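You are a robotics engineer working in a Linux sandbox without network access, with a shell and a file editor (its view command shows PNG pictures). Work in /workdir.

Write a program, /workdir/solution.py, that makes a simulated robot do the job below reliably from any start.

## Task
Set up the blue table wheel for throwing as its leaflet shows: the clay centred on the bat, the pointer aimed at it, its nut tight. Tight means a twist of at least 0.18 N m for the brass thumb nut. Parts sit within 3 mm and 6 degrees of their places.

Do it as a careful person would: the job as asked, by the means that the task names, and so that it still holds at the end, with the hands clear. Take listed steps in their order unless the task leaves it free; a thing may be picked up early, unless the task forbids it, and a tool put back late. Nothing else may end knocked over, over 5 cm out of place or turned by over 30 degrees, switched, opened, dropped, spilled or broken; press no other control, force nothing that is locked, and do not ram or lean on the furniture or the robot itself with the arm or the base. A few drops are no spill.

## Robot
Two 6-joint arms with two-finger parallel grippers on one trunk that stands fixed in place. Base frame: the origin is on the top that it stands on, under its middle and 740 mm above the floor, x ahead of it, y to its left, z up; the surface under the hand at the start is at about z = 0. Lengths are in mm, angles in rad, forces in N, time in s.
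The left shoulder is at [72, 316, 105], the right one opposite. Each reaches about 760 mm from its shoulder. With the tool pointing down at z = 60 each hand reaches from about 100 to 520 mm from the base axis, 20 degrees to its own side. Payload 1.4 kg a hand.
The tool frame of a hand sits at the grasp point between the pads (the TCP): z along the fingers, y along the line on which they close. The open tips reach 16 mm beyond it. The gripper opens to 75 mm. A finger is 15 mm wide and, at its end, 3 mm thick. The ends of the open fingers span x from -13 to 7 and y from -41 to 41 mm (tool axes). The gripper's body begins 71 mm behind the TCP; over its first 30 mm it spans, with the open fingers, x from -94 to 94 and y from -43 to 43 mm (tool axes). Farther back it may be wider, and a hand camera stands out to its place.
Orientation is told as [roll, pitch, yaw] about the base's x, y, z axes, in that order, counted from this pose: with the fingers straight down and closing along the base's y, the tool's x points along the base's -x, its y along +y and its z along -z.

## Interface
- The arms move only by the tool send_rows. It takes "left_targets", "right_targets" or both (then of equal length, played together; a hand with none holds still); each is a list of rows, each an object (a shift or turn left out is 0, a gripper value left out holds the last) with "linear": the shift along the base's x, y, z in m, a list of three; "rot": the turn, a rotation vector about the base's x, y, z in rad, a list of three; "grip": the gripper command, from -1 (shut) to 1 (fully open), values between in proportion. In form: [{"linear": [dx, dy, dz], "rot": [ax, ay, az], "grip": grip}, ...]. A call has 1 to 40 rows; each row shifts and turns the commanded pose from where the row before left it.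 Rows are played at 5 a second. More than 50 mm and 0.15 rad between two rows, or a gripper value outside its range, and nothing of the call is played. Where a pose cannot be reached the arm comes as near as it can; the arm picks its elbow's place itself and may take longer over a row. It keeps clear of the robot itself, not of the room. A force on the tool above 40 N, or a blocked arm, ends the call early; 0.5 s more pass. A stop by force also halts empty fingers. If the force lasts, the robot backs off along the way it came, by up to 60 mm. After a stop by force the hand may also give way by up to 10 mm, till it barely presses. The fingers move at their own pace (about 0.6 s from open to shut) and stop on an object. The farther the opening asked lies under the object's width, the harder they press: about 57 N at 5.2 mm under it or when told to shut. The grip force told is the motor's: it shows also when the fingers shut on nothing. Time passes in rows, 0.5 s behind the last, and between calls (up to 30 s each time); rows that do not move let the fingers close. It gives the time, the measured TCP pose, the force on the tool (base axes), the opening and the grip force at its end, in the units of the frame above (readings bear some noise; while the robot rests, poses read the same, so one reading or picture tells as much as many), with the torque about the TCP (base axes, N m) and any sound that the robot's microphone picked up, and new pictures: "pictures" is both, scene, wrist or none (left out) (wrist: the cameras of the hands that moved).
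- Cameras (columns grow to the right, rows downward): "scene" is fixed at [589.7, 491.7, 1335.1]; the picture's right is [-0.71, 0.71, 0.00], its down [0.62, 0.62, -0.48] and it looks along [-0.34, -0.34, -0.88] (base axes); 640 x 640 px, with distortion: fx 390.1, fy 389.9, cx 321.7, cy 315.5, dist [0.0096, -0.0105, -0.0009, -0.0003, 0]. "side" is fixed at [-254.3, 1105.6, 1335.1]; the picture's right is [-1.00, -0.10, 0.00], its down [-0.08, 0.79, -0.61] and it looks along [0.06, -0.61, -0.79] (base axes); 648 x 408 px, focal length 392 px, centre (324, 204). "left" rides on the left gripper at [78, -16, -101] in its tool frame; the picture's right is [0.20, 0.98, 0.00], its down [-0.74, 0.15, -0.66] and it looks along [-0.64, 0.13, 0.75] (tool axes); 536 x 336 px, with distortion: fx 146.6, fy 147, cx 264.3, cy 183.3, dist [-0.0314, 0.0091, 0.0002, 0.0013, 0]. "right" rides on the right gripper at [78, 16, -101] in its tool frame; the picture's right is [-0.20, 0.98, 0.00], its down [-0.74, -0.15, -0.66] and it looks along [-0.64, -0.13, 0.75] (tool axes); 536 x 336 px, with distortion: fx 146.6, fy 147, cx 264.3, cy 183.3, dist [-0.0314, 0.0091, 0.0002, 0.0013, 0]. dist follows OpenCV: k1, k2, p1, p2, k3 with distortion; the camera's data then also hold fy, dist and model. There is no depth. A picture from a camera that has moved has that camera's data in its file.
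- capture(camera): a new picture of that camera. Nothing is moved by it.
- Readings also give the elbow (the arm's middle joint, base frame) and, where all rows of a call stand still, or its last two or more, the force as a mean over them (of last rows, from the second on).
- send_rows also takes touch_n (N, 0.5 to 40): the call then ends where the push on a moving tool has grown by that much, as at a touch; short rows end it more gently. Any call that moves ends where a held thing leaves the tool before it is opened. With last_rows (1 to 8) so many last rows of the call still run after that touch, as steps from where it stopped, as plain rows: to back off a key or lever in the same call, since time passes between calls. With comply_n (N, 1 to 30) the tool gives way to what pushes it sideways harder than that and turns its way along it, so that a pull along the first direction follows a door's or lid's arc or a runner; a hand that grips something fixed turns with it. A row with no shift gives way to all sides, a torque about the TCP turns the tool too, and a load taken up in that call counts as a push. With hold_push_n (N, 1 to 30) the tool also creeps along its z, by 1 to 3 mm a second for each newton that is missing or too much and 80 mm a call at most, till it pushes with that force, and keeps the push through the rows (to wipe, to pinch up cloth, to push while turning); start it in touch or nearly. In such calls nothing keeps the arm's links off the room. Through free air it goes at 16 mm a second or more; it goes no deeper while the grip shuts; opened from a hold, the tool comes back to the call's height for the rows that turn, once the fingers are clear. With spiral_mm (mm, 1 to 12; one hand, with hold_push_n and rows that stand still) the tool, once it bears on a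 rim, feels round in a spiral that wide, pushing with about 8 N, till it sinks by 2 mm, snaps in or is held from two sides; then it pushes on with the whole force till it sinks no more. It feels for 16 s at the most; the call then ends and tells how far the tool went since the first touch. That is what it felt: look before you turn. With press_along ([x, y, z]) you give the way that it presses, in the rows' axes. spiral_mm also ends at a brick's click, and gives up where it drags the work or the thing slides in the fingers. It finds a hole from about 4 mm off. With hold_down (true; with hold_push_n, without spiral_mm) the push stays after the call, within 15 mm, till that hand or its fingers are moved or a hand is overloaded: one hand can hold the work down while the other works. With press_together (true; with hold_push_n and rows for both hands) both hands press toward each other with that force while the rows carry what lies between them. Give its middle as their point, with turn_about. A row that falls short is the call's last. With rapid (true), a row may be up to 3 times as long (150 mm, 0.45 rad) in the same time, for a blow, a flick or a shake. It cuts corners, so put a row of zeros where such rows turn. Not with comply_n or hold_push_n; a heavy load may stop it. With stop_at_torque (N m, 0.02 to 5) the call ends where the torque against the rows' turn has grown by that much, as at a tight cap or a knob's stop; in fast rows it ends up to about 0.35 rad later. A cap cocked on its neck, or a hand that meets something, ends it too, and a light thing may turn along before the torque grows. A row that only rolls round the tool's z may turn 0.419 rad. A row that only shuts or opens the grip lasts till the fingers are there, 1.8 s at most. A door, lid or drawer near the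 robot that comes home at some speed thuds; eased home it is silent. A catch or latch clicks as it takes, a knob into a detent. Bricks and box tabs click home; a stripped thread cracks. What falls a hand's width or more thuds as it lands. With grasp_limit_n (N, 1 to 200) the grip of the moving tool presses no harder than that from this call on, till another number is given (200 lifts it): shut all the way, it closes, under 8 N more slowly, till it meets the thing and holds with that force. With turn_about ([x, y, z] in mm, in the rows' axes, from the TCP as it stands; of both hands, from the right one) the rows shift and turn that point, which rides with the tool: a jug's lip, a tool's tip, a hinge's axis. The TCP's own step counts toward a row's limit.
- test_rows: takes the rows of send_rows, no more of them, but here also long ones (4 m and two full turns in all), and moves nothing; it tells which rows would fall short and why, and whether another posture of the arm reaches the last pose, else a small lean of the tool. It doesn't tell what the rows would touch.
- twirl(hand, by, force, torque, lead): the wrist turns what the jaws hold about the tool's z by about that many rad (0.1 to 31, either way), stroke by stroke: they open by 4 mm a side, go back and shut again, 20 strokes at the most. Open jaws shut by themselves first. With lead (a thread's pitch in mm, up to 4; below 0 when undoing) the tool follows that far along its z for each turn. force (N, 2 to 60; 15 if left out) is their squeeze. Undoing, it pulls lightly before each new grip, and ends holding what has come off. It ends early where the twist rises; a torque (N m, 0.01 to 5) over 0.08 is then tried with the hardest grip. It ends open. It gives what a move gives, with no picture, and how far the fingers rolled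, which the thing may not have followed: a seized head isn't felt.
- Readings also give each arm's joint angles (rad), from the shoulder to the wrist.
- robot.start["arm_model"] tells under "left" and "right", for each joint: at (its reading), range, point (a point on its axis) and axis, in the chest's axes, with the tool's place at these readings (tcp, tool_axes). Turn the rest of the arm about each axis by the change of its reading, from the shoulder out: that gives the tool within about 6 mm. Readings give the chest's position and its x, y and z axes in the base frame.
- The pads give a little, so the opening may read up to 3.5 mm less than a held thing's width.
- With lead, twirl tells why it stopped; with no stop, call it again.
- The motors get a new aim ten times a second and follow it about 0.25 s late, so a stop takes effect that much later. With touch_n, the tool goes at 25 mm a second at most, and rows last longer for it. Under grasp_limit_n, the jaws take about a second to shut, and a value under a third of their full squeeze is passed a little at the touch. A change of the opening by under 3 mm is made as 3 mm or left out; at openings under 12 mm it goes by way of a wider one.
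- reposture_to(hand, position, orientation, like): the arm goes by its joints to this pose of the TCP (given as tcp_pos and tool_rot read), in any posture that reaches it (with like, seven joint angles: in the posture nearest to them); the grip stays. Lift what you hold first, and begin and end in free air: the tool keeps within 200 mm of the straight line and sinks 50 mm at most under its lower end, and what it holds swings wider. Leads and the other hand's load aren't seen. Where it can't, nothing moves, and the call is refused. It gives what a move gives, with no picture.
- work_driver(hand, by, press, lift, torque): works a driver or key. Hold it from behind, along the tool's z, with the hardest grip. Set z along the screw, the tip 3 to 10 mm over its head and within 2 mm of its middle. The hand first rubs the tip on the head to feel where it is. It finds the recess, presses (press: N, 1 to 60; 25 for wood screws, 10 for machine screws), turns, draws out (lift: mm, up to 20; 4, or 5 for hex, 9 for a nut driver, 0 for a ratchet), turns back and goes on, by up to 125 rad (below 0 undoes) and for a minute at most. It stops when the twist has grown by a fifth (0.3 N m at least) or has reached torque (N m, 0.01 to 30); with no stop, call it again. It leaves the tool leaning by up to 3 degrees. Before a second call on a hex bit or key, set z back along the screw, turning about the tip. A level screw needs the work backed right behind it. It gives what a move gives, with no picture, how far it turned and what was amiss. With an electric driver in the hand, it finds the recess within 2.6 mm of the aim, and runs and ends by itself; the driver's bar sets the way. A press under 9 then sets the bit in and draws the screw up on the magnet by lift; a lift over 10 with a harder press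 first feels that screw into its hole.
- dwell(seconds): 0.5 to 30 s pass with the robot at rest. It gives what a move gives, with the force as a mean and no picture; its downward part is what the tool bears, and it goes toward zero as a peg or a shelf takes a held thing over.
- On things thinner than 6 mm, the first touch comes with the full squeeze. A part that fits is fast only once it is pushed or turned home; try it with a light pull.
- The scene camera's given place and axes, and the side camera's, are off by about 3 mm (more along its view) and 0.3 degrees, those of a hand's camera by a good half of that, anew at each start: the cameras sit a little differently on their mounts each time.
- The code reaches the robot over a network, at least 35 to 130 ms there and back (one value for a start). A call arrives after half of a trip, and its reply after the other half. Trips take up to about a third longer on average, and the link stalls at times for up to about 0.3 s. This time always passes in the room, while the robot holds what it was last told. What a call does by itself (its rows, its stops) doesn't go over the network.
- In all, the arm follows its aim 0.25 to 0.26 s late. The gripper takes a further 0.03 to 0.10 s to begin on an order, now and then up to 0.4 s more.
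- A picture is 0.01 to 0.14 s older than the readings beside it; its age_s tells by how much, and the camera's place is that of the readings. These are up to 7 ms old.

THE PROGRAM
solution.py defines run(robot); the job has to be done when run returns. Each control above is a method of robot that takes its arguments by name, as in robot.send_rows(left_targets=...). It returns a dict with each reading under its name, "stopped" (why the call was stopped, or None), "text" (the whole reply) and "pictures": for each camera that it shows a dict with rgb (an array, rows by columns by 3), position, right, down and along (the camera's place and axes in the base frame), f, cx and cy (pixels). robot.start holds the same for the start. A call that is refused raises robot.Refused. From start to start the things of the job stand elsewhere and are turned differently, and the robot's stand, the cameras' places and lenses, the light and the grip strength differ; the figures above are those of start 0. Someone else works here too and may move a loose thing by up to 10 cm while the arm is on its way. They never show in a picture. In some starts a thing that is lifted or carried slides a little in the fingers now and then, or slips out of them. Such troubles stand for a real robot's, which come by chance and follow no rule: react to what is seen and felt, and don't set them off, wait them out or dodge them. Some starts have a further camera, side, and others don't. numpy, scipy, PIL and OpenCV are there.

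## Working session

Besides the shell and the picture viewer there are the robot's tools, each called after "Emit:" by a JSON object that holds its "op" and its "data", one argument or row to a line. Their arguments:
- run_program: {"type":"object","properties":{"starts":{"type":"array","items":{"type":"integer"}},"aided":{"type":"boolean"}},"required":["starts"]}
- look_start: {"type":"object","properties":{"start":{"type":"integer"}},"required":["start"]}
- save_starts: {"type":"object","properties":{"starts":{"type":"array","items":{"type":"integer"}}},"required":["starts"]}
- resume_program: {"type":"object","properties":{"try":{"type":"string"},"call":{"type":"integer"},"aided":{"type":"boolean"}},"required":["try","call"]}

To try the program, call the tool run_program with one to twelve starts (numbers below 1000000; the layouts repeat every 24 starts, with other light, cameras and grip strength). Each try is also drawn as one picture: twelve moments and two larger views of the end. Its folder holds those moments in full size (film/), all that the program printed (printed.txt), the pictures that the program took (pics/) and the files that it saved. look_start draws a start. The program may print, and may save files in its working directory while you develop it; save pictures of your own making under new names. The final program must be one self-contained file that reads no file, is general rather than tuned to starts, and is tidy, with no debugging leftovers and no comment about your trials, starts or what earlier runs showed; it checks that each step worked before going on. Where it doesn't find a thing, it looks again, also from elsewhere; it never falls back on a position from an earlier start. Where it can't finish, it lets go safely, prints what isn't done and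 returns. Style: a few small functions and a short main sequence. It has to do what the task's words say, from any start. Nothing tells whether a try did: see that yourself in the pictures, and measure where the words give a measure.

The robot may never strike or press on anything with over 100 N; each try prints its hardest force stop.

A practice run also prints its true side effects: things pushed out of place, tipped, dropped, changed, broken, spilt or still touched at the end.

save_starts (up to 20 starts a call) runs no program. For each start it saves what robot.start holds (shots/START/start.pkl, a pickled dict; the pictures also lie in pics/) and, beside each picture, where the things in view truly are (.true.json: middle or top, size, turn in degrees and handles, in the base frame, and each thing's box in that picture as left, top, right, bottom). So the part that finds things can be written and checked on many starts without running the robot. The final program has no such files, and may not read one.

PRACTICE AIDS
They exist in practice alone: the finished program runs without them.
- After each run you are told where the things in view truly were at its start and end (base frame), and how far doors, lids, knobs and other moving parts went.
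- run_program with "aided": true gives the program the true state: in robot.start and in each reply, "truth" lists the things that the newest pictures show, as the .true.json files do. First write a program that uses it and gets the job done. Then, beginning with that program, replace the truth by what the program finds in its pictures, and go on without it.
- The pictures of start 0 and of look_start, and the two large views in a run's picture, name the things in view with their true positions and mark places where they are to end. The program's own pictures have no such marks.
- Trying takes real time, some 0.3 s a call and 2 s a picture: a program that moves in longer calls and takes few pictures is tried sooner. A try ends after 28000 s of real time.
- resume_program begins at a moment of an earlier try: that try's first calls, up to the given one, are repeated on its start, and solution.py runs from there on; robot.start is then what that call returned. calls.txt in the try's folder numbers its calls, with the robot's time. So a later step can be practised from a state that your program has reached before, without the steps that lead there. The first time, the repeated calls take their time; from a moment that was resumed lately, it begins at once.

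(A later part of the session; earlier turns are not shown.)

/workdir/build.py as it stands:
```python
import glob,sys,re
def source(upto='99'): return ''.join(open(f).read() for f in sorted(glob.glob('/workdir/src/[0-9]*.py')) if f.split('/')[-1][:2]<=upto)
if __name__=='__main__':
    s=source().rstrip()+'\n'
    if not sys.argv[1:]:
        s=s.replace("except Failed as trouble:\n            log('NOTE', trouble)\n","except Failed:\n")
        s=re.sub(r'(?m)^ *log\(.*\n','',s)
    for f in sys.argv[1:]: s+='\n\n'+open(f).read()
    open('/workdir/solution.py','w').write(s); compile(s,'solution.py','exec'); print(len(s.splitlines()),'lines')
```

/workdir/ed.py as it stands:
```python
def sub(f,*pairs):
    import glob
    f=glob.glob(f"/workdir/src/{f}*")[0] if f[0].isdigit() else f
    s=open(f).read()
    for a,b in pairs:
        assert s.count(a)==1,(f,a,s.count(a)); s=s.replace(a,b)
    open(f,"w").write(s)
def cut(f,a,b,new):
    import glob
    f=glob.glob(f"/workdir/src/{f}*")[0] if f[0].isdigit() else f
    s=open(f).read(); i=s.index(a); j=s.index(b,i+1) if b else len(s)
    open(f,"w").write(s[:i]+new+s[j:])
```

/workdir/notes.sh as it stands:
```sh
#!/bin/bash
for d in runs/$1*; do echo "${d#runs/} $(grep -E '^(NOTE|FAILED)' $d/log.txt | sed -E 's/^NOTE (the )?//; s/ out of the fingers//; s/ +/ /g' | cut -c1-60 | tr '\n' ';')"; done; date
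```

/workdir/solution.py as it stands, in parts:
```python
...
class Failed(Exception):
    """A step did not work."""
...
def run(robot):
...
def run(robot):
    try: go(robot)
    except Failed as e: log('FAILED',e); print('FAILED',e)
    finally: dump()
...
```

Emit:
{"op": "run_program", "data": {
  "starts": [296,298,299,301,302,304,305,306,307,308,309,310]
}}

```text
start 296: the program ran to its end; ended at 1438 s after 673 calls; force stops 0; side effects: none; picture: runs/066_start296/film.png
truly, at the start (base frame, mm): splash pan half middle [392.0, 347.0, 20.0], turned 1.0 degrees; splash pan half middle [380.0, 499.0, 20.0], turned 0.0 degrees; aluminium head middle [293.0, -98.0, 10.0], turned -80.0 degrees; small red bat middle [495.0, -104.0, 33.0], turned -90.0 degrees; stiff clay ball middle [205.0, -241.0, 22.0], turned -107.0 degrees; bat pin middle [370.0, -266.0, 29.0], turned -98.0 degrees; bat pin middle [414.0, -272.0, 29.0], turned -98.0 degrees; gauge post middle [464.0, -279.0, 72.0], turned -98.0 degrees; gauge pointer middle [555.0, 346.0, 8.0], turned -95.0 degrees; brass thumb nut middle [537.0, -260.0, 7.0], turned -62.0 degrees; pin rack middle [419.0, -272.0, 15.0], turned -98.0 degrees; blue bar die middle [416.0, -370.0, 5.0], turned -90.0 degrees; red strap die middle [338.0, -370.0, 5.0], turned -90.0 degrees; white piston middle [495.0, -370.0, 19.0], turned -90.0 degrees; banded barrel middle [360.0, -460.0, 37.0], turned -90.0 degrees; table wheel middle [380.0, 130.0, 56.0], turned -90.0 degrees
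truly, at the end (base frame, mm): splash pan half middle [319.0, 130.0, 86.0], turned 90.0 degrees; splash pan half middle [441.0, 130.0, 86.0], turned -90.0 degrees; aluminium head middle [380.0, 130.0, 104.0], turned -91.0 degrees; small red bat middle [380.0, 131.0, 119.0], turned -91.0 degrees; stiff clay ball middle [380.0, 131.0, 145.0], turned -3.0 degrees; bat pin middle [379.0, 73.0, 113.0], turned -61.0 degrees; gauge post middle [482.0, 29.0, 134.0], turned -45.0 degrees; gauge pointer middle [450.0, 60.0, 183.0], turned -46.0 degrees; brass thumb nut middle [482.0, 29.0, 198.0], turned -46.0 degrees; banded barrel middle [360.0, -460.0, 37.0], turned -90.0 degrees; red strap die middle [338.0, -370.0, 5.0], turned -90.0 degrees; die ring middle [265.0, -460.0, 7.0], turned -90.0 degrees; yellow coil die middle [260.0, -370.0, 5.0], turned -90.0 degrees; blue bar die middle [416.0, -370.0, 5.0], turned -90.0 degrees; clay slug middle [475.0, -455.0, 24.0], turned -90.0 degrees; pin rack middle [419.0, -272.0, 15.0], turned -98.0 degrees

start 298: the program ran to its end; ended at 1274 s after 710 calls; force stops 0; side effects: none; picture: runs/066_start298/film.png
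truly, at the start (base frame, mm): splash pan half middle [311.0, 441.0, 20.0], turned 4.0 degrees; splash pan half middle [343.0, 593.0, 20.0], turned 3.0 degrees; aluminium head middle [261.0, 6.0, 10.0], turned -90.0 degrees; small red bat middle [486.0, 9.0, 33.0], turned -90.0 degrees; stiff clay ball middle [232.0, -165.0, 22.0], turned -87.0 degrees; bat pin middle [356.0, -148.0, 29.0], turned -103.0 degrees; bat pin middle [400.0, -158.0, 29.0], turned -103.0 degrees; gauge post middle [448.0, -169.0, 72.0], turned -103.0 degrees; gauge pointer middle [487.0, 434.0, 8.0], turned -68.0 degrees; brass thumb nut middle [526.0, -176.0, 7.0], turned -117.0 degrees; banded barrel middle [360.0, -360.0, 37.0], turned -90.0 degrees; blue bar die middle [416.0, -270.0, 5.0], turned -90.0 degrees; red strap die middle [338.0, -270.0, 5.0], turned -90.0 degrees; clay slug middle [475.0, -355.0, 24.0], turned -90.0 degrees; white piston middle [495.0, -270.0, 19.0], turned -90.0 degrees; pin rack middle [405.0, -159.0, 15.0], turned -103.0 degrees
truly, at the end (base frame, mm): splash pan half middle [320.0, 230.0, 86.0], turned 90.0 degrees; splash pan half middle [441.0, 230.0, 86.0], turned -90.0 degrees; aluminium head middle [380.0, 230.0, 104.0], turned -91.0 degrees; small red bat middle [380.0, 231.0, 119.0], turned -90.0 degrees; stiff clay ball middle [379.0, 231.0, 145.0], turned -76.0 degrees; bat pin middle [379.0, 172.0, 113.0], turned -92.0 degrees; gauge post middle [482.0, 129.0, 134.0], turned -44.0 degrees; gauge pointer middle [450.0, 161.0, 183.0], turned -45.0 degrees; brass thumb nut middle [481.0, 129.0, 198.0], turned -177.0 degrees; banded barrel middle [360.0, -360.0, 37.0], turned -90.0 degrees; die ring middle [265.0, -360.0, 7.0], turned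 -90.0 degrees; clay slug middle [475.0, -355.0, 24.0], turned -90.0 degrees; red strap die middle [338.0, -270.0, 5.0], turned -90.0 degrees; yellow coil die middle [260.0, -270.0, 5.0], turned -90.0 degrees; table wheel middle [380.0, 230.0, 56.0], turned -90.0 degrees; blue bar die middle [416.0, -270.0, 5.0], turned -90.0 degrees

start 299: the program ran to its end; ended at 1250 s after 696 calls; force stops 0; side effects: none; picture: runs/066_start299/film.png
truly, at the start (base frame, mm): splash pan half middle [332.0, 439.0, 20.0], turned 2.0 degrees; splash pan half middle [370.0, 592.0, 20.0], turned -5.0 degrees; aluminium head middle [317.0, -14.0, 10.0], turned -89.0 degrees; small red bat middle [494.0, 3.0, 33.0], turned -90.0 degrees; stiff clay ball middle [274.0, -164.0, 22.0], turned -65.0 degrees; bat pin middle [353.0, -145.0, 29.0], turned -99.0 degrees; bat pin middle [398.0, -152.0, 29.0], turned -99.0 degrees; gauge post middle [447.0, -160.0, 72.0], turned -99.0 degrees; gauge pointer middle [509.0, 434.0, 8.0], turned -113.0 degrees; brass thumb nut middle [575.0, -156.0, 7.0], turned -67.0 degrees; banded barrel middle [360.0, -360.0, 37.0], turned -90.0 degrees; blue bar die middle [416.0, -270.0, 5.0], turned -90.0 degrees; red strap die middle [338.0, -270.0, 5.0], turned -90.0 degrees; clay slug middle [475.0, -355.0, 24.0], turned -90.0 degrees; white piston middle [495.0, -270.0, 19.0], turned -90.0 degrees; pin rack middle [403.0, -153.0, 15.0], turned -99.0 degrees
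truly, at the end (base frame, mm): splash pan half middle [319.0, 229.0, 86.0], turned 90.0 degrees; splash pan half middle [440.0, 231.0, 86.0], turned -90.0 degrees; aluminium head middle [380.0, 230.0, 104.0], turned -89.0 degrees; small red bat middle [379.0, 231.0, 119.0], turned -89.0 degrees; stiff clay ball middle [379.0, 230.0, 145.0], turned -8.0 degrees; bat pin middle [380.0, 172.0, 113.0], turned -91.0 degrees; gauge post middle [481.0, 129.0, 134.0], turned -45.0 degrees; gauge pointer middle [449.0, 160.0, 183.0], turned -45.0 degrees; brass thumb nut middle [481.0, 130.0, 198.0], turned -136.0 degrees; banded barrel middle [360.0, -360.0, 37.0], turned -90.0 degrees; die ring middle [265.0, -360.0, 7.0], turned -90.0 degrees; clay slug middle [475.0, -355.0, 24.0], turned -90.0 degrees; table wheel middle [380.0, 230.0, 56.0], turned -90.0 degrees; red strap die middle [338.0, -270.0, 5.0], turned -90.0 degrees; yellow coil die middle [260.0, -270.0, 5.0], turned -90.0 degrees; blue bar die middle [416.0, -270.0, 5.0], turned -90.0 degrees

start 301: the program ran to its end; ended at 1339 s after 731 calls; force stops 0; side effects: none; picture: runs/066_start301/film.png
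truly, at the start (base frame, mm): splash pan half middle [384.0, 354.0, 20.0], turned 4.0 degrees; splash pan half middle [380.0, 499.0, 20.0], turned 0.0 degrees; aluminium head middle [263.0, -112.0, 10.0], turned -90.0 degrees; small red bat middle [498.0, -102.0, 33.0], turned -90.0 degrees; stiff clay ball middle [250.0, -258.0, 22.0], turned -80.0 degrees; bat pin middle [347.0, -280.0, 29.0], turned -66.0 degrees; bat pin middle [388.0, -262.0, 29.0], turned -66.0 degrees; gauge post middle [433.0, -241.0, 72.0], turned -66.0 degrees; gauge pointer middle [556.0, 266.0, 8.0], turned -99.0 degrees; brass thumb nut middle [636.0, -198.0, 7.0], turned -65.0 degrees; pin rack middle [392.0, -260.0, 15.0], turned -66.0 degrees; blue bar die middle [416.0, -370.0, 5.0], turned -90.0 degrees; red strap die middle [338.0, -370.0, 5.0], turned -90.0 degrees; white piston middle [495.0, -370.0, 19.0], turned -90.0 degrees; banded barrel middle [360.0, -460.0, 37.0], turned -90.0 degrees; table wheel middle [380.0, 130.0, 56.0], turned -90.0 degrees
truly, at the end (base frame, mm): splash pan half middle [319.0, 129.0, 86.0], turned 90.0 degrees; splash pan half middle [441.0, 131.0, 86.0], turned -90.0 degrees; aluminium head middle [380.0, 130.0, 104.0], turned -91.0 degrees; small red bat middle [380.0, 131.0, 119.0], turned -91.0 degrees; stiff clay ball middle [379.0, 131.0, 145.0], turned -92.0 degrees; bat pin middle [379.0, 73.0, 113.0], turned -64.0 degrees; gauge post middle [482.0, 28.0, 134.0], turned -43.0 degrees; gauge pointer middle [450.0, 60.0, 183.0], turned -45.0 degrees; brass thumb nut middle [482.0, 29.0, 198.0], turned -51.0 degrees; banded barrel middle [360.0, -460.0, 37.0], turned -90.0 degrees; red strap die middle [338.0, -370.0, 5.0], turned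 -90.0 degrees; die ring middle [265.0, -460.0, 7.0], turned -90.0 degrees; yellow coil die middle [260.0, -370.0, 5.0], turned -90.0 degrees; blue bar die middle [416.0, -370.0, 5.0], turned -90.0 degrees; clay slug middle [475.0, -455.0, 24.0], turned -90.0 degrees; pin rack middle [392.0, -260.0, 15.0], turned -66.0 degrees

start 302: the program ran to its end; ended at 1264 s after 700 calls; force stops 0; side effects: none; picture: runs/066_start302/film.png
truly, at the start (base frame, mm): splash pan half middle [364.0, 445.0, 20.0], turned 2.0 degrees; splash pan half middle [385.0, 599.0, 20.0], turned 4.0 degrees; aluminium head middle [271.0, -5.0, 10.0], turned -98.0 degrees; small red bat middle [498.0, -2.0, 33.0], turned -90.0 degrees; stiff clay ball middle [209.0, -157.0, 22.0], turned -73.0 degrees; bat pin middle [356.0, -168.0, 29.0], turned -89.0 degrees; bat pin middle [401.0, -168.0, 29.0], turned -89.0 degrees; gauge post middle [451.0, -167.0, 72.0], turned -89.0 degrees; gauge pointer middle [568.0, 514.0, 8.0], turned -115.0 degrees; brass thumb nut middle [629.0, -79.0, 7.0], turned -58.0 degrees; banded barrel middle [360.0, -360.0, 37.0], turned -90.0 degrees; blue bar die middle [416.0, -270.0, 5.0], turned -90.0 degrees; red strap die middle [338.0, -270.0, 5.0], turned -90.0 degrees; clay slug middle [475.0, -355.0, 24.0], turned -90.0 degrees; white piston middle [495.0, -270.0, 19.0], turned -90.0 degrees; pin rack middle [406.0, -168.0, 15.0], turned -89.0 degrees
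truly, at the end (base frame, mm): splash pan half middle [319.0, 229.0, 86.0], turned 90.0 degrees; splash pan half middle [441.0, 230.0, 86.0], turned -90.0 degrees; aluminium head middle [380.0, 230.0, 104.0], turned -89.0 degrees; small red bat middle [381.0, 230.0, 119.0], turned -89.0 degrees; stiff clay ball middle [380.0, 230.0, 145.0], turned 36.0 degrees; bat pin middle [381.0, 172.0, 113.0], turned -90.0 degrees; gauge post middle [482.0, 129.0, 134.0], turned -45.0 degrees; gauge pointer middle [450.0, 159.0, 183.0], turned -45.0 degrees; brass thumb nut middle [482.0, 129.0, 198.0], turned -131.0 degrees; banded barrel middle [360.0, -360.0, 37.0], turned -90.0 degrees; die ring middle [265.0, -360.0, 7.0], turned -90.0 degrees; clay slug middle [475.0, -355.0, 24.0], turned -90.0 degrees; red strap die middle [338.0, -270.0, 5.0], turned -90.0 degrees; table wheel middle [380.0, 230.0, 56.0], turned -90.0 degrees; yellow coil die middle [260.0, -270.0, 5.0], turned -90.0 degrees; blue bar die middle [416.0, -270.0, 5.0], turned -90.0 degrees

start 304: the program ran to its end; ended at 1169 s after 650 calls; force stops 0; side effects: none; picture: runs/066_start304/film.png
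truly, at the start (base frame, mm): splash pan half middle [293.0, 341.0, 20.0], turned 4.0 degrees; splash pan half middle [379.0, 493.0, 20.0], turned 0.0 degrees; aluminium head middle [317.0, -95.0, 10.0], turned -88.0 degrees; small red bat middle [494.0, -111.0, 33.0], turned -94.0 degrees; stiff clay ball middle [196.0, -193.0, 22.0], turned -92.0 degrees; bat pin middle [355.0, -286.0, 29.0], turned -88.0 degrees; bat pin middle [400.0, -284.0, 29.0], turned -88.0 degrees; gauge post middle [450.0, -283.0, 72.0], turned -88.0 degrees; gauge pointer middle [555.0, 246.0, 8.0], turned -93.0 degrees; brass thumb nut middle [635.0, -212.0, 7.0], turned -91.0 degrees; pin rack middle [405.0, -284.0, 15.0], turned -88.0 degrees; blue bar die middle [416.0, -370.0, 5.0], turned -90.0 degrees; red strap die middle [338.0, -370.0, 5.0], turned -90.0 degrees; white piston middle [495.0, -370.0, 19.0], turned -90.0 degrees; banded barrel middle [360.0, -460.0, 37.0], turned -90.0 degrees; table wheel middle [380.0, 130.0, 56.0], turned -90.0 degrees
truly, at the end (base frame, mm): splash pan half middle [319.0, 129.0, 86.0], turned 91.0 degrees; splash pan half middle [441.0, 131.0, 86.0], turned -89.0 degrees; aluminium head middle [380.0, 130.0, 104.0], turned -90.0 degrees; small red bat middle [380.0, 130.0, 119.0], turned -90.0 degrees; stiff clay ball middle [380.0, 130.0, 145.0], turned -147.0 degrees; bat pin middle [380.0, 72.0, 113.0], turned -74.0 degrees; gauge post middle [482.0, 28.0, 134.0], turned -44.0 degrees; gauge pointer middle [450.0, 59.0, 183.0], turned -45.0 degrees; brass thumb nut middle [482.0, 29.0, 198.0], turned -85.0 degrees; banded barrel middle [360.0, -460.0, 37.0], turned -90.0 degrees; red strap die middle [338.0, -370.0, 5.0], turned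 -90.0 degrees; die ring middle [265.0, -460.0, 7.0], turned -90.0 degrees; yellow coil die middle [260.0, -370.0, 5.0], turned -90.0 degrees; blue bar die middle [416.0, -370.0, 5.0], turned -90.0 degrees; clay slug middle [475.0, -455.0, 24.0], turned -90.0 degrees; pin rack middle [405.0, -285.0, 15.0], turned -89.0 degrees

start 305: the program ran to its end; ended at 1258 s after 693 calls; force stops 0; side effects: none; picture: runs/066_start305/film.png
truly, at the start (base frame, mm): splash pan half middle [374.0, 356.0, 20.0], turned 2.0 degrees; splash pan half middle [380.0, 499.0, 20.0], turned 0.0 degrees; aluminium head middle [314.0, -98.0, 10.0], turned -98.0 degrees; small red bat middle [498.0, -102.0, 33.0], turned -90.0 degrees; stiff clay ball middle [296.0, -267.0, 22.0], turned -81.0 degrees; bat pin middle [375.0, -252.0, 29.0], turned -93.0 degrees; bat pin middle [420.0, -255.0, 29.0], turned -93.0 degrees; gauge post middle [469.0, -258.0, 72.0], turned -93.0 degrees; gauge pointer middle [561.0, 326.0, 8.0], turned -97.0 degrees; pin rack middle [424.0, -255.0, 15.0], turned -93.0 degrees; blue bar die middle [416.0, -370.0, 5.0], turned -90.0 degrees; red strap die middle [338.0, -370.0, 5.0], turned -90.0 degrees; white piston middle [495.0, -370.0, 19.0], turned -90.0 degrees; table wheel middle [380.0, 130.0, 56.0], turned -90.0 degrees; banded barrel middle [360.0, -460.0, 37.0], turned -90.0 degrees; yellow coil die middle [260.0, -370.0, 5.0], turned -90.0 degrees
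truly, at the end (base frame, mm): splash pan half middle [318.0, 130.0, 86.0], turned 90.0 degrees; splash pan half middle [440.0, 131.0, 86.0], turned -90.0 degrees; aluminium head middle [380.0, 130.0, 104.0], turned -89.0 degrees; small red bat middle [380.0, 130.0, 119.0], turned -89.0 degrees; stiff clay ball middle [379.0, 131.0, 145.0], turned -76.0 degrees; bat pin middle [380.0, 72.0, 113.0], turned -77.0 degrees; gauge post middle [482.0, 29.0, 134.0], turned -44.0 degrees; gauge pointer middle [450.0, 60.0, 183.0], turned -45.0 degrees; brass thumb nut middle [481.0, 29.0, 198.0], turned -91.0 degrees; banded barrel middle [360.0, -460.0, 37.0], turned -90.0 degrees; red strap die middle [338.0, -370.0, 5.0], turned -90.0 degrees; die ring middle [265.0, -460.0, 7.0], turned -90.0 degrees; yellow coil die middle [260.0, -370.0, 5.0], turned -90.0 degrees; blue bar die middle [416.0, -370.0, 5.0], turned -90.0 degrees; clay slug middle [475.0, -455.0, 24.0], turned -90.0 degrees; white piston middle [495.0, -370.0, 19.0], turned -90.0 degrees

start 306: the program ran to its end; ended at 1420 s after 716 calls; force stops 0; side effects: none; picture: runs/066_start306/film.png
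truly, at the start (base frame, mm): splash pan half middle [321.0, 343.0, 20.0], turned -2.0 degrees; splash pan half middle [357.0, 495.0, 20.0], turned -3.0 degrees; aluminium head middle [313.0, -101.0, 10.0], turned -98.0 degrees; small red bat middle [498.0, -102.0, 33.0], turned -90.0 degrees; stiff clay ball middle [152.0, -203.0, 22.0], turned -108.0 degrees; bat pin middle [363.0, -268.0, 29.0], turned -96.0 degrees; bat pin middle [407.0, -272.0, 29.0], turned -96.0 degrees; gauge post middle [457.0, -277.0, 72.0], turned -96.0 degrees; gauge pointer middle [552.0, 283.0, 8.0], turned -103.0 degrees; brass thumb nut middle [650.0, -221.0, 7.0], turned -111.0 degrees; pin rack middle [412.0, -273.0, 15.0], turned -96.0 degrees; blue bar die middle [416.0, -370.0, 5.0], turned -90.0 degrees; red strap die middle [338.0, -370.0, 5.0], turned -90.0 degrees; white piston middle [495.0, -370.0, 19.0], turned -90.0 degrees; table wheel middle [380.0, 130.0, 56.0], turned -90.0 degrees; banded barrel middle [360.0, -460.0, 37.0], turned -90.0 degrees
truly, at the end (base frame, mm): splash pan half middle [319.0, 129.0, 86.0], turned 90.0 degrees; splash pan half middle [441.0, 129.0, 86.0], turned -90.0 degrees; aluminium head middle [380.0, 130.0, 104.0], turned -91.0 degrees; small red bat middle [380.0, 131.0, 119.0], turned -91.0 degrees; stiff clay ball middle [380.0, 132.0, 145.0], turned -110.0 degrees; bat pin middle [379.0, 73.0, 113.0], turned -64.0 degrees; gauge post middle [482.0, 29.0, 134.0], turned -44.0 degrees; gauge pointer middle [450.0, 60.0, 183.0], turned -45.0 degrees; brass thumb nut middle [481.0, 29.0, 198.0], turned -157.0 degrees; banded barrel middle [360.0, -460.0, 37.0], turned -90.0 degrees; red strap die middle [338.0, -370.0, 5.0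], turned -90.0 degrees; die ring middle [265.0, -460.0, 7.0], turned -90.0 degrees; yellow coil die middle [260.0, -370.0, 5.0], turned -90.0 degrees; blue bar die middle [416.0, -370.0, 5.0], turned -90.0 degrees; clay slug middle [475.0, -455.0, 24.0], turned -90.0 degrees; pin rack middle [413.0, -272.0, 15.0], turned -96.0 degrees

start 307: the program ran to its end; ended at 1400 s after 795 calls; force stops 0; side effects: none; picture: runs/066_start307/film.png
truly, at the start (base frame, mm): splash pan half middle [390.0, 349.0, 20.0], turned 1.0 degrees; splash pan half middle [385.0, 495.0, 20.0], turned 0.0 degrees; aluminium head middle [303.0, -110.0, 10.0], turned -80.0 degrees; small red bat middle [498.0, -102.0, 33.0], turned -90.0 degrees; stiff clay ball middle [174.0, -243.0, 22.0], turned -99.0 degrees; bat pin middle [368.0, -266.0, 29.0], turned -107.0 degrees; bat pin middle [411.0, -279.0, 29.0], turned -107.0 degrees; gauge post middle [459.0, -293.0, 72.0], turned -107.0 degrees; gauge pointer middle [546.0, 410.0, 8.0], turned -86.0 degrees; brass thumb nut middle [635.0, -146.0, 7.0], turned -80.0 degrees; pin rack middle [416.0, -280.0, 15.0], turned -107.0 degrees; blue bar die middle [416.0, -370.0, 5.0], turned -90.0 degrees; red strap die middle [338.0, -370.0, 5.0], turned -90.0 degrees; white piston middle [495.0, -370.0, 19.0], turned -90.0 degrees; table wheel middle [380.0, 130.0, 56.0], turned -90.0 degrees; banded barrel middle [360.0, -460.0, 37.0], turned -90.0 degrees
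truly, at the end (base frame, mm): splash pan half middle [319.0, 129.0, 86.0], turned 90.0 degrees; splash pan half middle [441.0, 129.0, 86.0], turned -90.0 degrees; aluminium head middle [380.0, 130.0, 104.0], turned -90.0 degrees; small red bat middle [380.0, 131.0, 119.0], turned -90.0 degrees; stiff clay ball middle [380.0, 131.0, 145.0], turned -101.0 degrees; bat pin middle [380.0, 73.0, 113.0], turned -59.0 degrees; gauge post middle [482.0, 28.0, 134.0], turned -48.0 degrees; gauge pointer middle [450.0, 60.0, 183.0], turned -45.0 degrees; brass thumb nut middle [481.0, 29.0, 198.0], turned -74.0 degrees; banded barrel middle [360.0, -460.0, 37.0], turned -90.0 degrees; red strap die middle [338.0, -370.0, 5.0], turned -90.0 degrees; die ring middle [265.0, -460.0, 7.0], turned -90.0 degrees; yellow coil die middle [260.0, -370.0, 5.0], turned -90.0 degrees; blue bar die middle [416.0, -370.0, 5.0], turned -90.0 degrees; clay slug middle [475.0, -455.0, 24.0], turned -90.0 degrees; pin rack middle [416.0, -280.0, 15.0], turned -107.0 degrees

start 308: the program ran to its end; ended at 1498 s after 788 calls; force stops 0; side effects: none; picture: runs/066_start308/film.png
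truly, at the start (base frame, mm): splash pan half middle [344.0, 340.0, 20.0], turned -1.0 degrees; splash pan half middle [341.0, 493.0, 20.0], turned -2.0 degrees; aluminium head middle [307.0, -99.0, 10.0], turned -78.0 degrees; small red bat middle [498.0, -102.0, 33.0], turned -90.0 degrees; stiff clay ball middle [248.0, -247.0, 22.0], turned -76.0 degrees; bat pin middle [360.0, -263.0, 29.0], turned -88.0 degrees; bat pin middle [405.0, -262.0, 29.0], turned -88.0 degrees; gauge post middle [455.0, -260.0, 72.0], turned -88.0 degrees; gauge pointer middle [551.0, 281.0, 8.0], turned -99.0 degrees; brass thumb nut middle [517.0, -264.0, 7.0], turned -66.0 degrees; pin rack middle [410.0, -262.0, 15.0], turned -88.0 degrees; blue bar die middle [416.0, -370.0, 5.0], turned -90.0 degrees; red strap die middle [338.0, -370.0, 5.0], turned -90.0 degrees; white piston middle [495.0, -370.0, 19.0], turned -90.0 degrees; table wheel middle [380.0, 130.0, 56.0], turned -90.0 degrees; banded barrel middle [360.0, -460.0, 37.0], turned -90.0 degrees
truly, at the end (base frame, mm): splash pan half middle [319.0, 129.0, 86.0], turned 90.0 degrees; splash pan half middle [442.0, 130.0, 86.0], turned -90.0 degrees; aluminium head middle [380.0, 130.0, 104.0], turned -91.0 degrees; small red bat middle [379.0, 130.0, 119.0], turned -90.0 degrees; stiff clay ball middle [380.0, 130.0, 145.0], turned -72.0 degrees; bat pin middle [379.0, 72.0, 113.0], turned -61.0 degrees; gauge post middle [482.0, 28.0, 134.0], turned -42.0 degrees; gauge pointer middle [450.0, 60.0, 183.0], turned -45.0 degrees; brass thumb nut middle [482.0, 28.0, 198.0], turned -135.0 degrees; banded barrel middle [360.0, -460.0, 37.0], turned -90.0 degrees; red strap die middle [338.0, -370.0, 5.0], turned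 -90.0 degrees; die ring middle [265.0, -460.0, 7.0], turned -90.0 degrees; yellow coil die middle [260.0, -370.0, 5.0], turned -90.0 degrees; blue bar die middle [416.0, -370.0, 5.0], turned -90.0 degrees; clay slug middle [475.0, -455.0, 24.0], turned -90.0 degrees; pin rack middle [410.0, -262.0, 15.0], turned -88.0 degrees

start 309: the program ran to its end; ended at 1387 s after 752 calls; force stops 0; side effects: none; picture: runs/066_start309/film.png
truly, at the start (base frame, mm): splash pan half middle [334.0, 350.0, 20.0], turned 6.0 degrees; splash pan half middle [380.0, 499.0, 20.0], turned 0.0 degrees; aluminium head middle [299.0, -113.0, 10.0], turned -87.0 degrees; small red bat middle [498.0, -102.0, 33.0], turned -90.0 degrees; stiff clay ball middle [246.0, -285.0, 22.0], turned -117.0 degrees; bat pin middle [359.0, -266.0, 29.0], turned -90.0 degrees; bat pin middle [404.0, -266.0, 29.0], turned -90.0 degrees; gauge post middle [454.0, -266.0, 72.0], turned -90.0 degrees; gauge pointer middle [531.0, 359.0, 8.0], turned -73.0 degrees; brass thumb nut middle [553.0, -280.0, 7.0], turned -60.0 degrees; pin rack middle [409.0, -266.0, 15.0], turned -90.0 degrees; blue bar die middle [416.0, -370.0, 5.0], turned -90.0 degrees; red strap die middle [338.0, -370.0, 5.0], turned -90.0 degrees; white piston middle [495.0, -370.0, 19.0], turned -90.0 degrees; banded barrel middle [360.0, -460.0, 37.0], turned -90.0 degrees; table wheel middle [380.0, 130.0, 56.0], turned -90.0 degrees
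truly, at the end (base frame, mm): splash pan half middle [319.0, 130.0, 86.0], turned 90.0 degrees; splash pan half middle [440.0, 130.0, 86.0], turned -90.0 degrees; aluminium head middle [380.0, 130.0, 104.0], turned -91.0 degrees; small red bat middle [380.0, 131.0, 119.0], turned -91.0 degrees; stiff clay ball middle [381.0, 131.0, 145.0], turned -115.0 degrees; bat pin middle [380.0, 73.0, 113.0], turned -76.0 degrees; gauge post middle [482.0, 28.0, 134.0], turned -43.0 degrees; gauge pointer middle [451.0, 60.0, 183.0], turned -45.0 degrees; brass thumb nut middle [482.0, 29.0, 198.0], turned -24.0 degrees; banded barrel middle [360.0, -460.0, 37.0], turned -90.0 degrees; red strap die middle [338.0, -370.0, 5.0], turned -90.0 degrees; die ring middle [265.0, -460.0, 7.0], turned -90.0 degrees; yellow coil die middle [260.0, -370.0, 5.0], turned -90.0 degrees; blue bar die middle [416.0, -370.0, 5.0], turned -90.0 degrees; clay slug middle [475.0, -455.0, 24.0], turned -90.0 degrees; pin rack middle [409.0, -266.0, 15.0], turned -90.0 degrees

start 310: the program ran to its end; ended at 1352 s after 746 calls; force stops 0; side effects: none; picture: runs/066_start310/film.png
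truly, at the start (base frame, mm): splash pan half middle [369.0, 340.0, 20.0], turned 3.0 degrees; splash pan half middle [382.0, 503.0, 20.0], turned 0.0 degrees; aluminium head middle [219.0, -108.0, 10.0], turned -78.0 degrees; small red bat middle [492.0, -116.0, 33.0], turned -92.0 degrees; stiff clay ball middle [239.0, -264.0, 22.0], turned -95.0 degrees; bat pin middle [348.0, -247.0, 29.0], turned -100.0 degrees; bat pin middle [392.0, -255.0, 29.0], turned -100.0 degrees; gauge post middle [442.0, -264.0, 72.0], turned -100.0 degrees; gauge pointer middle [535.0, 356.0, 8.0], turned -99.0 degrees; brass thumb nut middle [563.0, -265.0, 7.0], turned -93.0 degrees; pin rack middle [397.0, -256.0, 15.0], turned -100.0 degrees; blue bar die middle [416.0, -370.0, 5.0], turned -90.0 degrees; red strap die middle [338.0, -370.0, 5.0], turned -90.0 degrees; white piston middle [495.0, -370.0, 19.0], turned -90.0 degrees; table wheel middle [380.0, 130.0, 56.0], turned -90.0 degrees; banded barrel middle [360.0, -460.0, 37.0], turned -90.0 degrees
truly, at the end (base frame, mm): splash pan half middle [318.0, 129.0, 86.0], turned 90.0 degrees; splash pan half middle [440.0, 131.0, 86.0], turned -90.0 degrees; aluminium head middle [380.0, 130.0, 104.0], turned -90.0 degrees; small red bat middle [379.0, 132.0, 119.0], turned -90.0 degrees; stiff clay ball middle [380.0, 132.0, 145.0], turned -92.0 degrees; bat pin middle [380.0, 73.0, 113.0], turned -76.0 degrees; gauge post middle [481.0, 29.0, 134.0], turned -45.0 degrees; gauge pointer middle [449.0, 61.0, 183.0], turned -45.0 degrees; brass thumb nut middle [480.0, 29.0, 198.0], turned -115.0 degrees; banded barrel middle [360.0, -460.0, 37.0], turned -90.0 degrees; red strap die middle [338.0, -370.0, 5.0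], turned -90.0 degrees; die ring middle [265.0, -460.0, 7.0], turned -90.0 degrees; yellow coil die middle [260.0, -370.0, 5.0], turned -90.0 degrees; blue bar die middle [416.0, -370.0, 5.0], turned -90.0 degrees; clay slug middle [475.0, -455.0, 24.0], turned -90.0 degrees; pin rack middle [398.0, -255.0, 15.0], turned -100.0 degrees
```

```bash
cd /workdir && ./notes.sh 066; for d in runs/066_*; do echo "== $d $(cat $d/printed.txt)"; awk '/^STEP/{s=$0} (s~/clay/) && /FREE|CLAY/{print s": "$0}' $d/log.txt | sed -E 's/np.float64\(([0-9.]{4})[0-9]*\)/\1/g; s/STEP //; s/ +/ /g' | cut -c1-100; done
```

```text
066_start296 ball is not where it was;nut is not where it was;
066_start298 off its seat [-1.12 1.28 -0.1 -0.04 0.05 0.02] -0.1;
066_start299 
066_start301 pointer slipped;
066_start302 
066_start304 
066_start305 
066_start306 nut slipped;nut slipped;
066_start307 
066_start308 off its seat [-0.77 1.39 -0.2 -0.07 -0.01 0.03] -0.2;pointer is not where it was;
066_start309 pan is not where it was;off its seat [-0.71 1. -0.31 0.04 0. -0.01] -0.3;
066_start310 off its seat [-0.08 -2.29 -0.27 0.06 0.12 0.1 ] -0.3;
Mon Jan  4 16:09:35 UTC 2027
== runs/066_start296 
clay: FREE [ 0.2 0.95 0.05 -0.16 -0.12 -0.18]
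clay: FREE [-0.15 -0.18 -0.79 -0.14 -0.19 0.13]
centring the clay: CLAY [0.63, 0.59] [-0.24 -0.32 -0.08] [ 0.28 0.8 145.22]
checking the clay: CLAY [0.76, 0.58] [-0.23 -0.16 -0.14] [ 0.02 0.84 145.14]
== runs/066_start298 
clay: FREE [-1.02 0.66 -0.48 -0.17 -0.68 -0.01]
centring the clay: CLAY [0.69, 0.52] [-1.12 1.28 -0.1 ] [ -1.03 1.69 145.37]
centring the clay: FREE [-0.31 0.02 -0.2 -0.03 0.36 0.23]
centring the clay: CLAY [0.75, 0.56] [-0.22 0.07 -0.11] [ -0.28 0.4 145.38]
checking the clay: CLAY [0.78, 0.58] [-0.38 0.27 -0.12] [ -0.62 0.66 145.36]
== runs/066_start299 
clay: FREE [ 0.27 -0.47 -0.16 -0.17 0.24 0.17]
centring the clay: CLAY [0.70, 0.53] [-0.54 -0.83 0.69] [ -0.82 -0.39 145.79]
checking the clay: CLAY [0.77, 0.44] [ 0.19 -0.65 -0. ] [ -0.43 -0.37 145.36]
== runs/066_start301 
clay: FREE [-0.08 -0.18 -0.23 0.11 0.58 0.05]
centring the clay: CLAY [0.84, 0.51] [-0.72 0.27 -0.03] [ -1.19 1.22 145.46]
checking the clay: CLAY [0.83, 0.52] [-0.58 0.45 -0.1 ] [ -1.07 1.28 145.57]
== runs/066_start302 
clay: FREE [-0.19 1.05 -0.63 0.04 -0.39 0.37]
centring the clay: CLAY [0.62, 0.74] [ 0.36 0.08 -0. ] [ 0.36 -0.18 145.46]
checking the clay: CLAY [0.74, 0.78] [ 0.41 0.1 -0.23] [ 0.53 -0.19 145.21]
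== runs/066_start304 
clay: FREE [-0.59 -0.31 -0.49 -0.32 0.71 0.03]
centring the clay: CLAY [0.79, 0.71] [-0.5 -0.14 0.04] [ -1.26 -0.23 145.65]
checking the clay: CLAY [0.66, 0.75] [-0.57 -0.02 -0.05] [ -1.3 -0.06 145.41]
== runs/066_start305 
clay: FREE [-0.49 0.56 -0.09 -0.32 0.21 0.12]
centring the clay: CLAY [0.81, 0.80] [-1. 0.48 -0.15] [ -1.39 0.85 145.44]
checking the clay: CLAY [0.77, 0.77] [-0.86 0.72 -0.23] [ -1.37 0.94 146.22]
== runs/066_start306 
clay: FREE [ 0.15 -0.36 0.03 0.15 0.45 0.02]
clay: FREE [-0.21 1.02 -0.13 0.93 0.01 -0.13]
centring the clay: CLAY [0.67, 0.67] [-0.17 0.89 -0.02] [ -0.14 1.48 145.52]
checking the clay: CLAY [0.71, 0.67] [-0.08 0.97 -0.05] [ -0.25 1.65 145.38]
== runs/066_start307 
clay: FREE [ 1.02 0.46 0.03 -0.19 0.12 0.08]
clay: FREE [-0.27 0.28 -0.05 0.76 0.25 -0.19]
centring the clay: CLAY [0.83, 0.55] [-0.46 0.24 -0.05] [ -1.9 1.05 145.67]
checking the clay: CLAY [0.86, 0.55] [-0.27 0.46 -0.07] [ -1.68 1.07 145.32]
== runs/066_start308 
clay: FREE [ 0.15 1.13 -0.56 -1. -0.08 0.08]
centring the clay: CLAY [0.84, 0.69] [-0.77 1.39 -0.2 ] [ -1.48 1.2 145.17]
centring the clay: FREE [ 0.67 0.35 -0.37 -0.39 0.3 0.03]
centring the clay: CLAY [0.85, 0.66] [ 0.03 0.38 -0.16] [ -0.36 0.36 145.26]
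checking the clay: CLAY [0.83, 0.61] [ 0.23 0.41 -0.04] [ -0.39 0.1 145.32]
== runs/066_start309 
clay: FREE [-0.24 0.66 -0.49 -0.9 -0.45 0.01]
centring the clay: CLAY [0.86, 0.68] [-0.71 1. -0.31] [ -0.92 1.65 145.3 ]
centring the clay: FREE [ 0.65 0.46 0.05 0.28 0.12 -0.19]
centring the clay: CLAY [0.82, 0.63] [ 1.24 0.11 -0.36] [ 1.42 1.31 145.25]
checking the clay: CLAY [0.80, 0.60] [ 1.11 0.51 -0.23] [ 1.09 1.26 145.31]
== runs/066_start310 
clay: FREE [-0.08 -2.29 -0.27 0.06 0.12 0.1 ]
clay: FREE [ 0.41 -0.08 -0.73 -0.41 -0.21 0.02]
centring the clay: CLAY [0.89, 0.80] [ 0.29 0.73 -0.28] [ -0.33 1.69 145.05]
checking the clay: CLAY [0.87, 0.73] [ 0.32 0.67 -0.19] [ -0.18 1.28 145.14]
```

```bash
cd /workdir && cp -r src src_v13 && grep -nE "\b(max|min|next)\((\[|\(|[a-z_.]+\(?[a-z_, .]*\)?, key|[a-z_]+\)|.* for )" src/*.py | cut -c1-200
```

```text
src/20_shapes.py:56:        return np.max([self.depth(points)] + [-hole.depth(points) for hole in self.holes], 0)
src/30_kinematics.py:51:        return q, min((q - LOWER).min(), (UPPER - q).min(), (264 + forearm - reach) / 100)
src/60_arm.py:21:    return min([points[:, 2].min()] + [solid.gap(place(to_solid, points)).min() for to_solid, _, solid in solids])
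src/60_arm.py:116:        return next(arm for arm in self.cell.arms if arm is not self)
src/60_arm.py:135:        ease = min((margin - 0.03) / 0.15, off_foot, room(balls, solids + [self.other.parked]))
src/60_arm.py:160:        log('   route', round(best[0], 2), max(self.chain.frames(q)[6][2, 3] for q in best[1]).round())
src/60_arm.py:194:            away = min(apart(F[6], end[6]) for end in (frames[0], frames[-1]))
src/60_arm.py:234:        poses = [pose(centre - sink * min(4 * s, 1) * Z, angle * s * Z) @ pose(-centre) @ start for s in shares]
src/70_cell.py:123:    return match(max((0, 0.25, -0.25, 0.5, -0.5) if part.shape.large else (0,), key=lambda angle: match(angle).fit))
src/75_grasps.py:144:        rated = [(hold, max(self.ease(hold, T @ (hold.grasp.askew if taking else hold.grasp.tool), rise, taking) for T in poses))
src/75_grasps.py:146:        return sorted([hold._replace(merit=min(hold.merit, ease - hold.grasp.cost)) for hold, ease in rated if ease > 0],
src/75_grasps.py:156:        lie = max(lies_of(self.part.name), key=lambda lie: (T @ inv(lie))[2, 2])
src/75_grasps.py:164:        best = max([(hold.merit, hold, None) for hold in self.sift(first, seats, self.kind.sink)[:1]] + [(-9, None, None)],
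src/75_grasps.py:183:        return next(((hold.merit, hold, spot) for spot in self.spots(UPRIGHT, *BALL_TILTS) for hold in self.bring(holds, spot)),
src/75_grasps.py:193:            if min(least_gap(points[::3] + shift + 2 * Z, self.solids) for shift in path[1:]) > 0:
src/75_grasps.py:198:                        ease = min(arm.ease(pose(shift) @ tips, 0, self.solids) for shift in (25 * Z, *path[::-2], path[0]))
src/80_handling.py:208:        if share and max(fits[body] + 0.2 * body.faint for body in (*rack, part)) < THERE:
src/80_handling.py:354:    placing = max([Placing(hold, planner.part, base, seat, turn) for seat in seats for turn in turns(planner.kind.symmetry)], key=ease)
src/80_handling.py:368:    part, (merit, arm, tips, shift) = planner.part, max(planner.nudges(), key=lambda way: way[0], default=[0] * 4)
src/80_handling.py:417:    seat = min(like(seat, part.name), key=lambda T: apart(base.pose @ T, part.pose))
src/85_nut.py:19:            return min(arm.ease(lifted(on_nut(nut, heading, tilt), h), NUT_OPENING, solids) for h in (2, -6)) > 0.6
src/85_nut.py:21:    return max(runs, key=lambda run: len(run[2]) - 12 * run[1])
src/85_nut.py:95:        fit = max(arm.look(self.wheel, self.pointer, self.post)[self.pointer] for arm in (self.watcher, self.arm) if arm)
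src/90_main.py:15:        if fits and max(fits) < THERE:
```

```bash
cd /workdir && python - <<'E'
from ed import *
sub('85',("""    return max(runs, key=lambda run: len(run[2]) - 12 * run[1])
""","""    runs = [run for run in runs if len(run[2]) > 2]
    if not runs:
        raise Failed('neither hand has room to turn the nut')
    return max(runs, key=lambda run: len(run[2]) - 12 * run[1])
"""))
E
python build.py && cp solution.py final_v2.py && grep -nE "log\(|open\(|pickle|truth|imwrite|print\(" solution.py; head -40 solution.py
```

```text
2057 lines
1024:    return np.log(cv2.remap(view.image, uv, None, cv2.INTER_LINEAR) + 8) @ TONES.T
1041:        likeness = LOOKS[part.name].likeness(np.log(cv2.blur(view.image, (3, 3)) + 8) @ TONES.T - top_colour(view), 1.3)
1373:                gain = np.log(len(self.takes(pose(path[-2]) @ T)[1]) + 2.2 - way[0])
2056:        print(f'Stopped: {trouble}. Not done: {", ".join(steps)}.')
"""Sets up the blue table wheel in the order of its leaflet.

The edges of the parts' models are matched in the hand cameras' pictures. One
Kalman filter gathers from them where each part is and how far each arm truly
lies from its readings. Lengths are in mm, angles in rad, forces in N.
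"""
import contextlib
import copy
import functools
import itertools
from typing import NamedTuple

import cv2
import numpy as np
from numpy.linalg import inv, norm
from scipy.spatial import ConvexHull
from scipy.spatial.distance import cdist
from scipy.spatial.transform import Rotation

DEG = np.pi / 180
X, Y, Z = np.eye(3)


class Failed(Exception):
    """A step did not work."""


class Lost(Failed):
    """A thing is not where it was taken to be."""

    def __init__(self, thing, how):
        super().__init__(f'the {thing.name} {how}')
        self.thing = thing


# ---------------------------------------------------------------------- poses

def pose(shift=(0, 0, 0), turn=(0, 0, 0)):
    T = np.eye(4)
    T[:3, :3] = cv2.Rodrigues(np.array(turn, float))[0]
```

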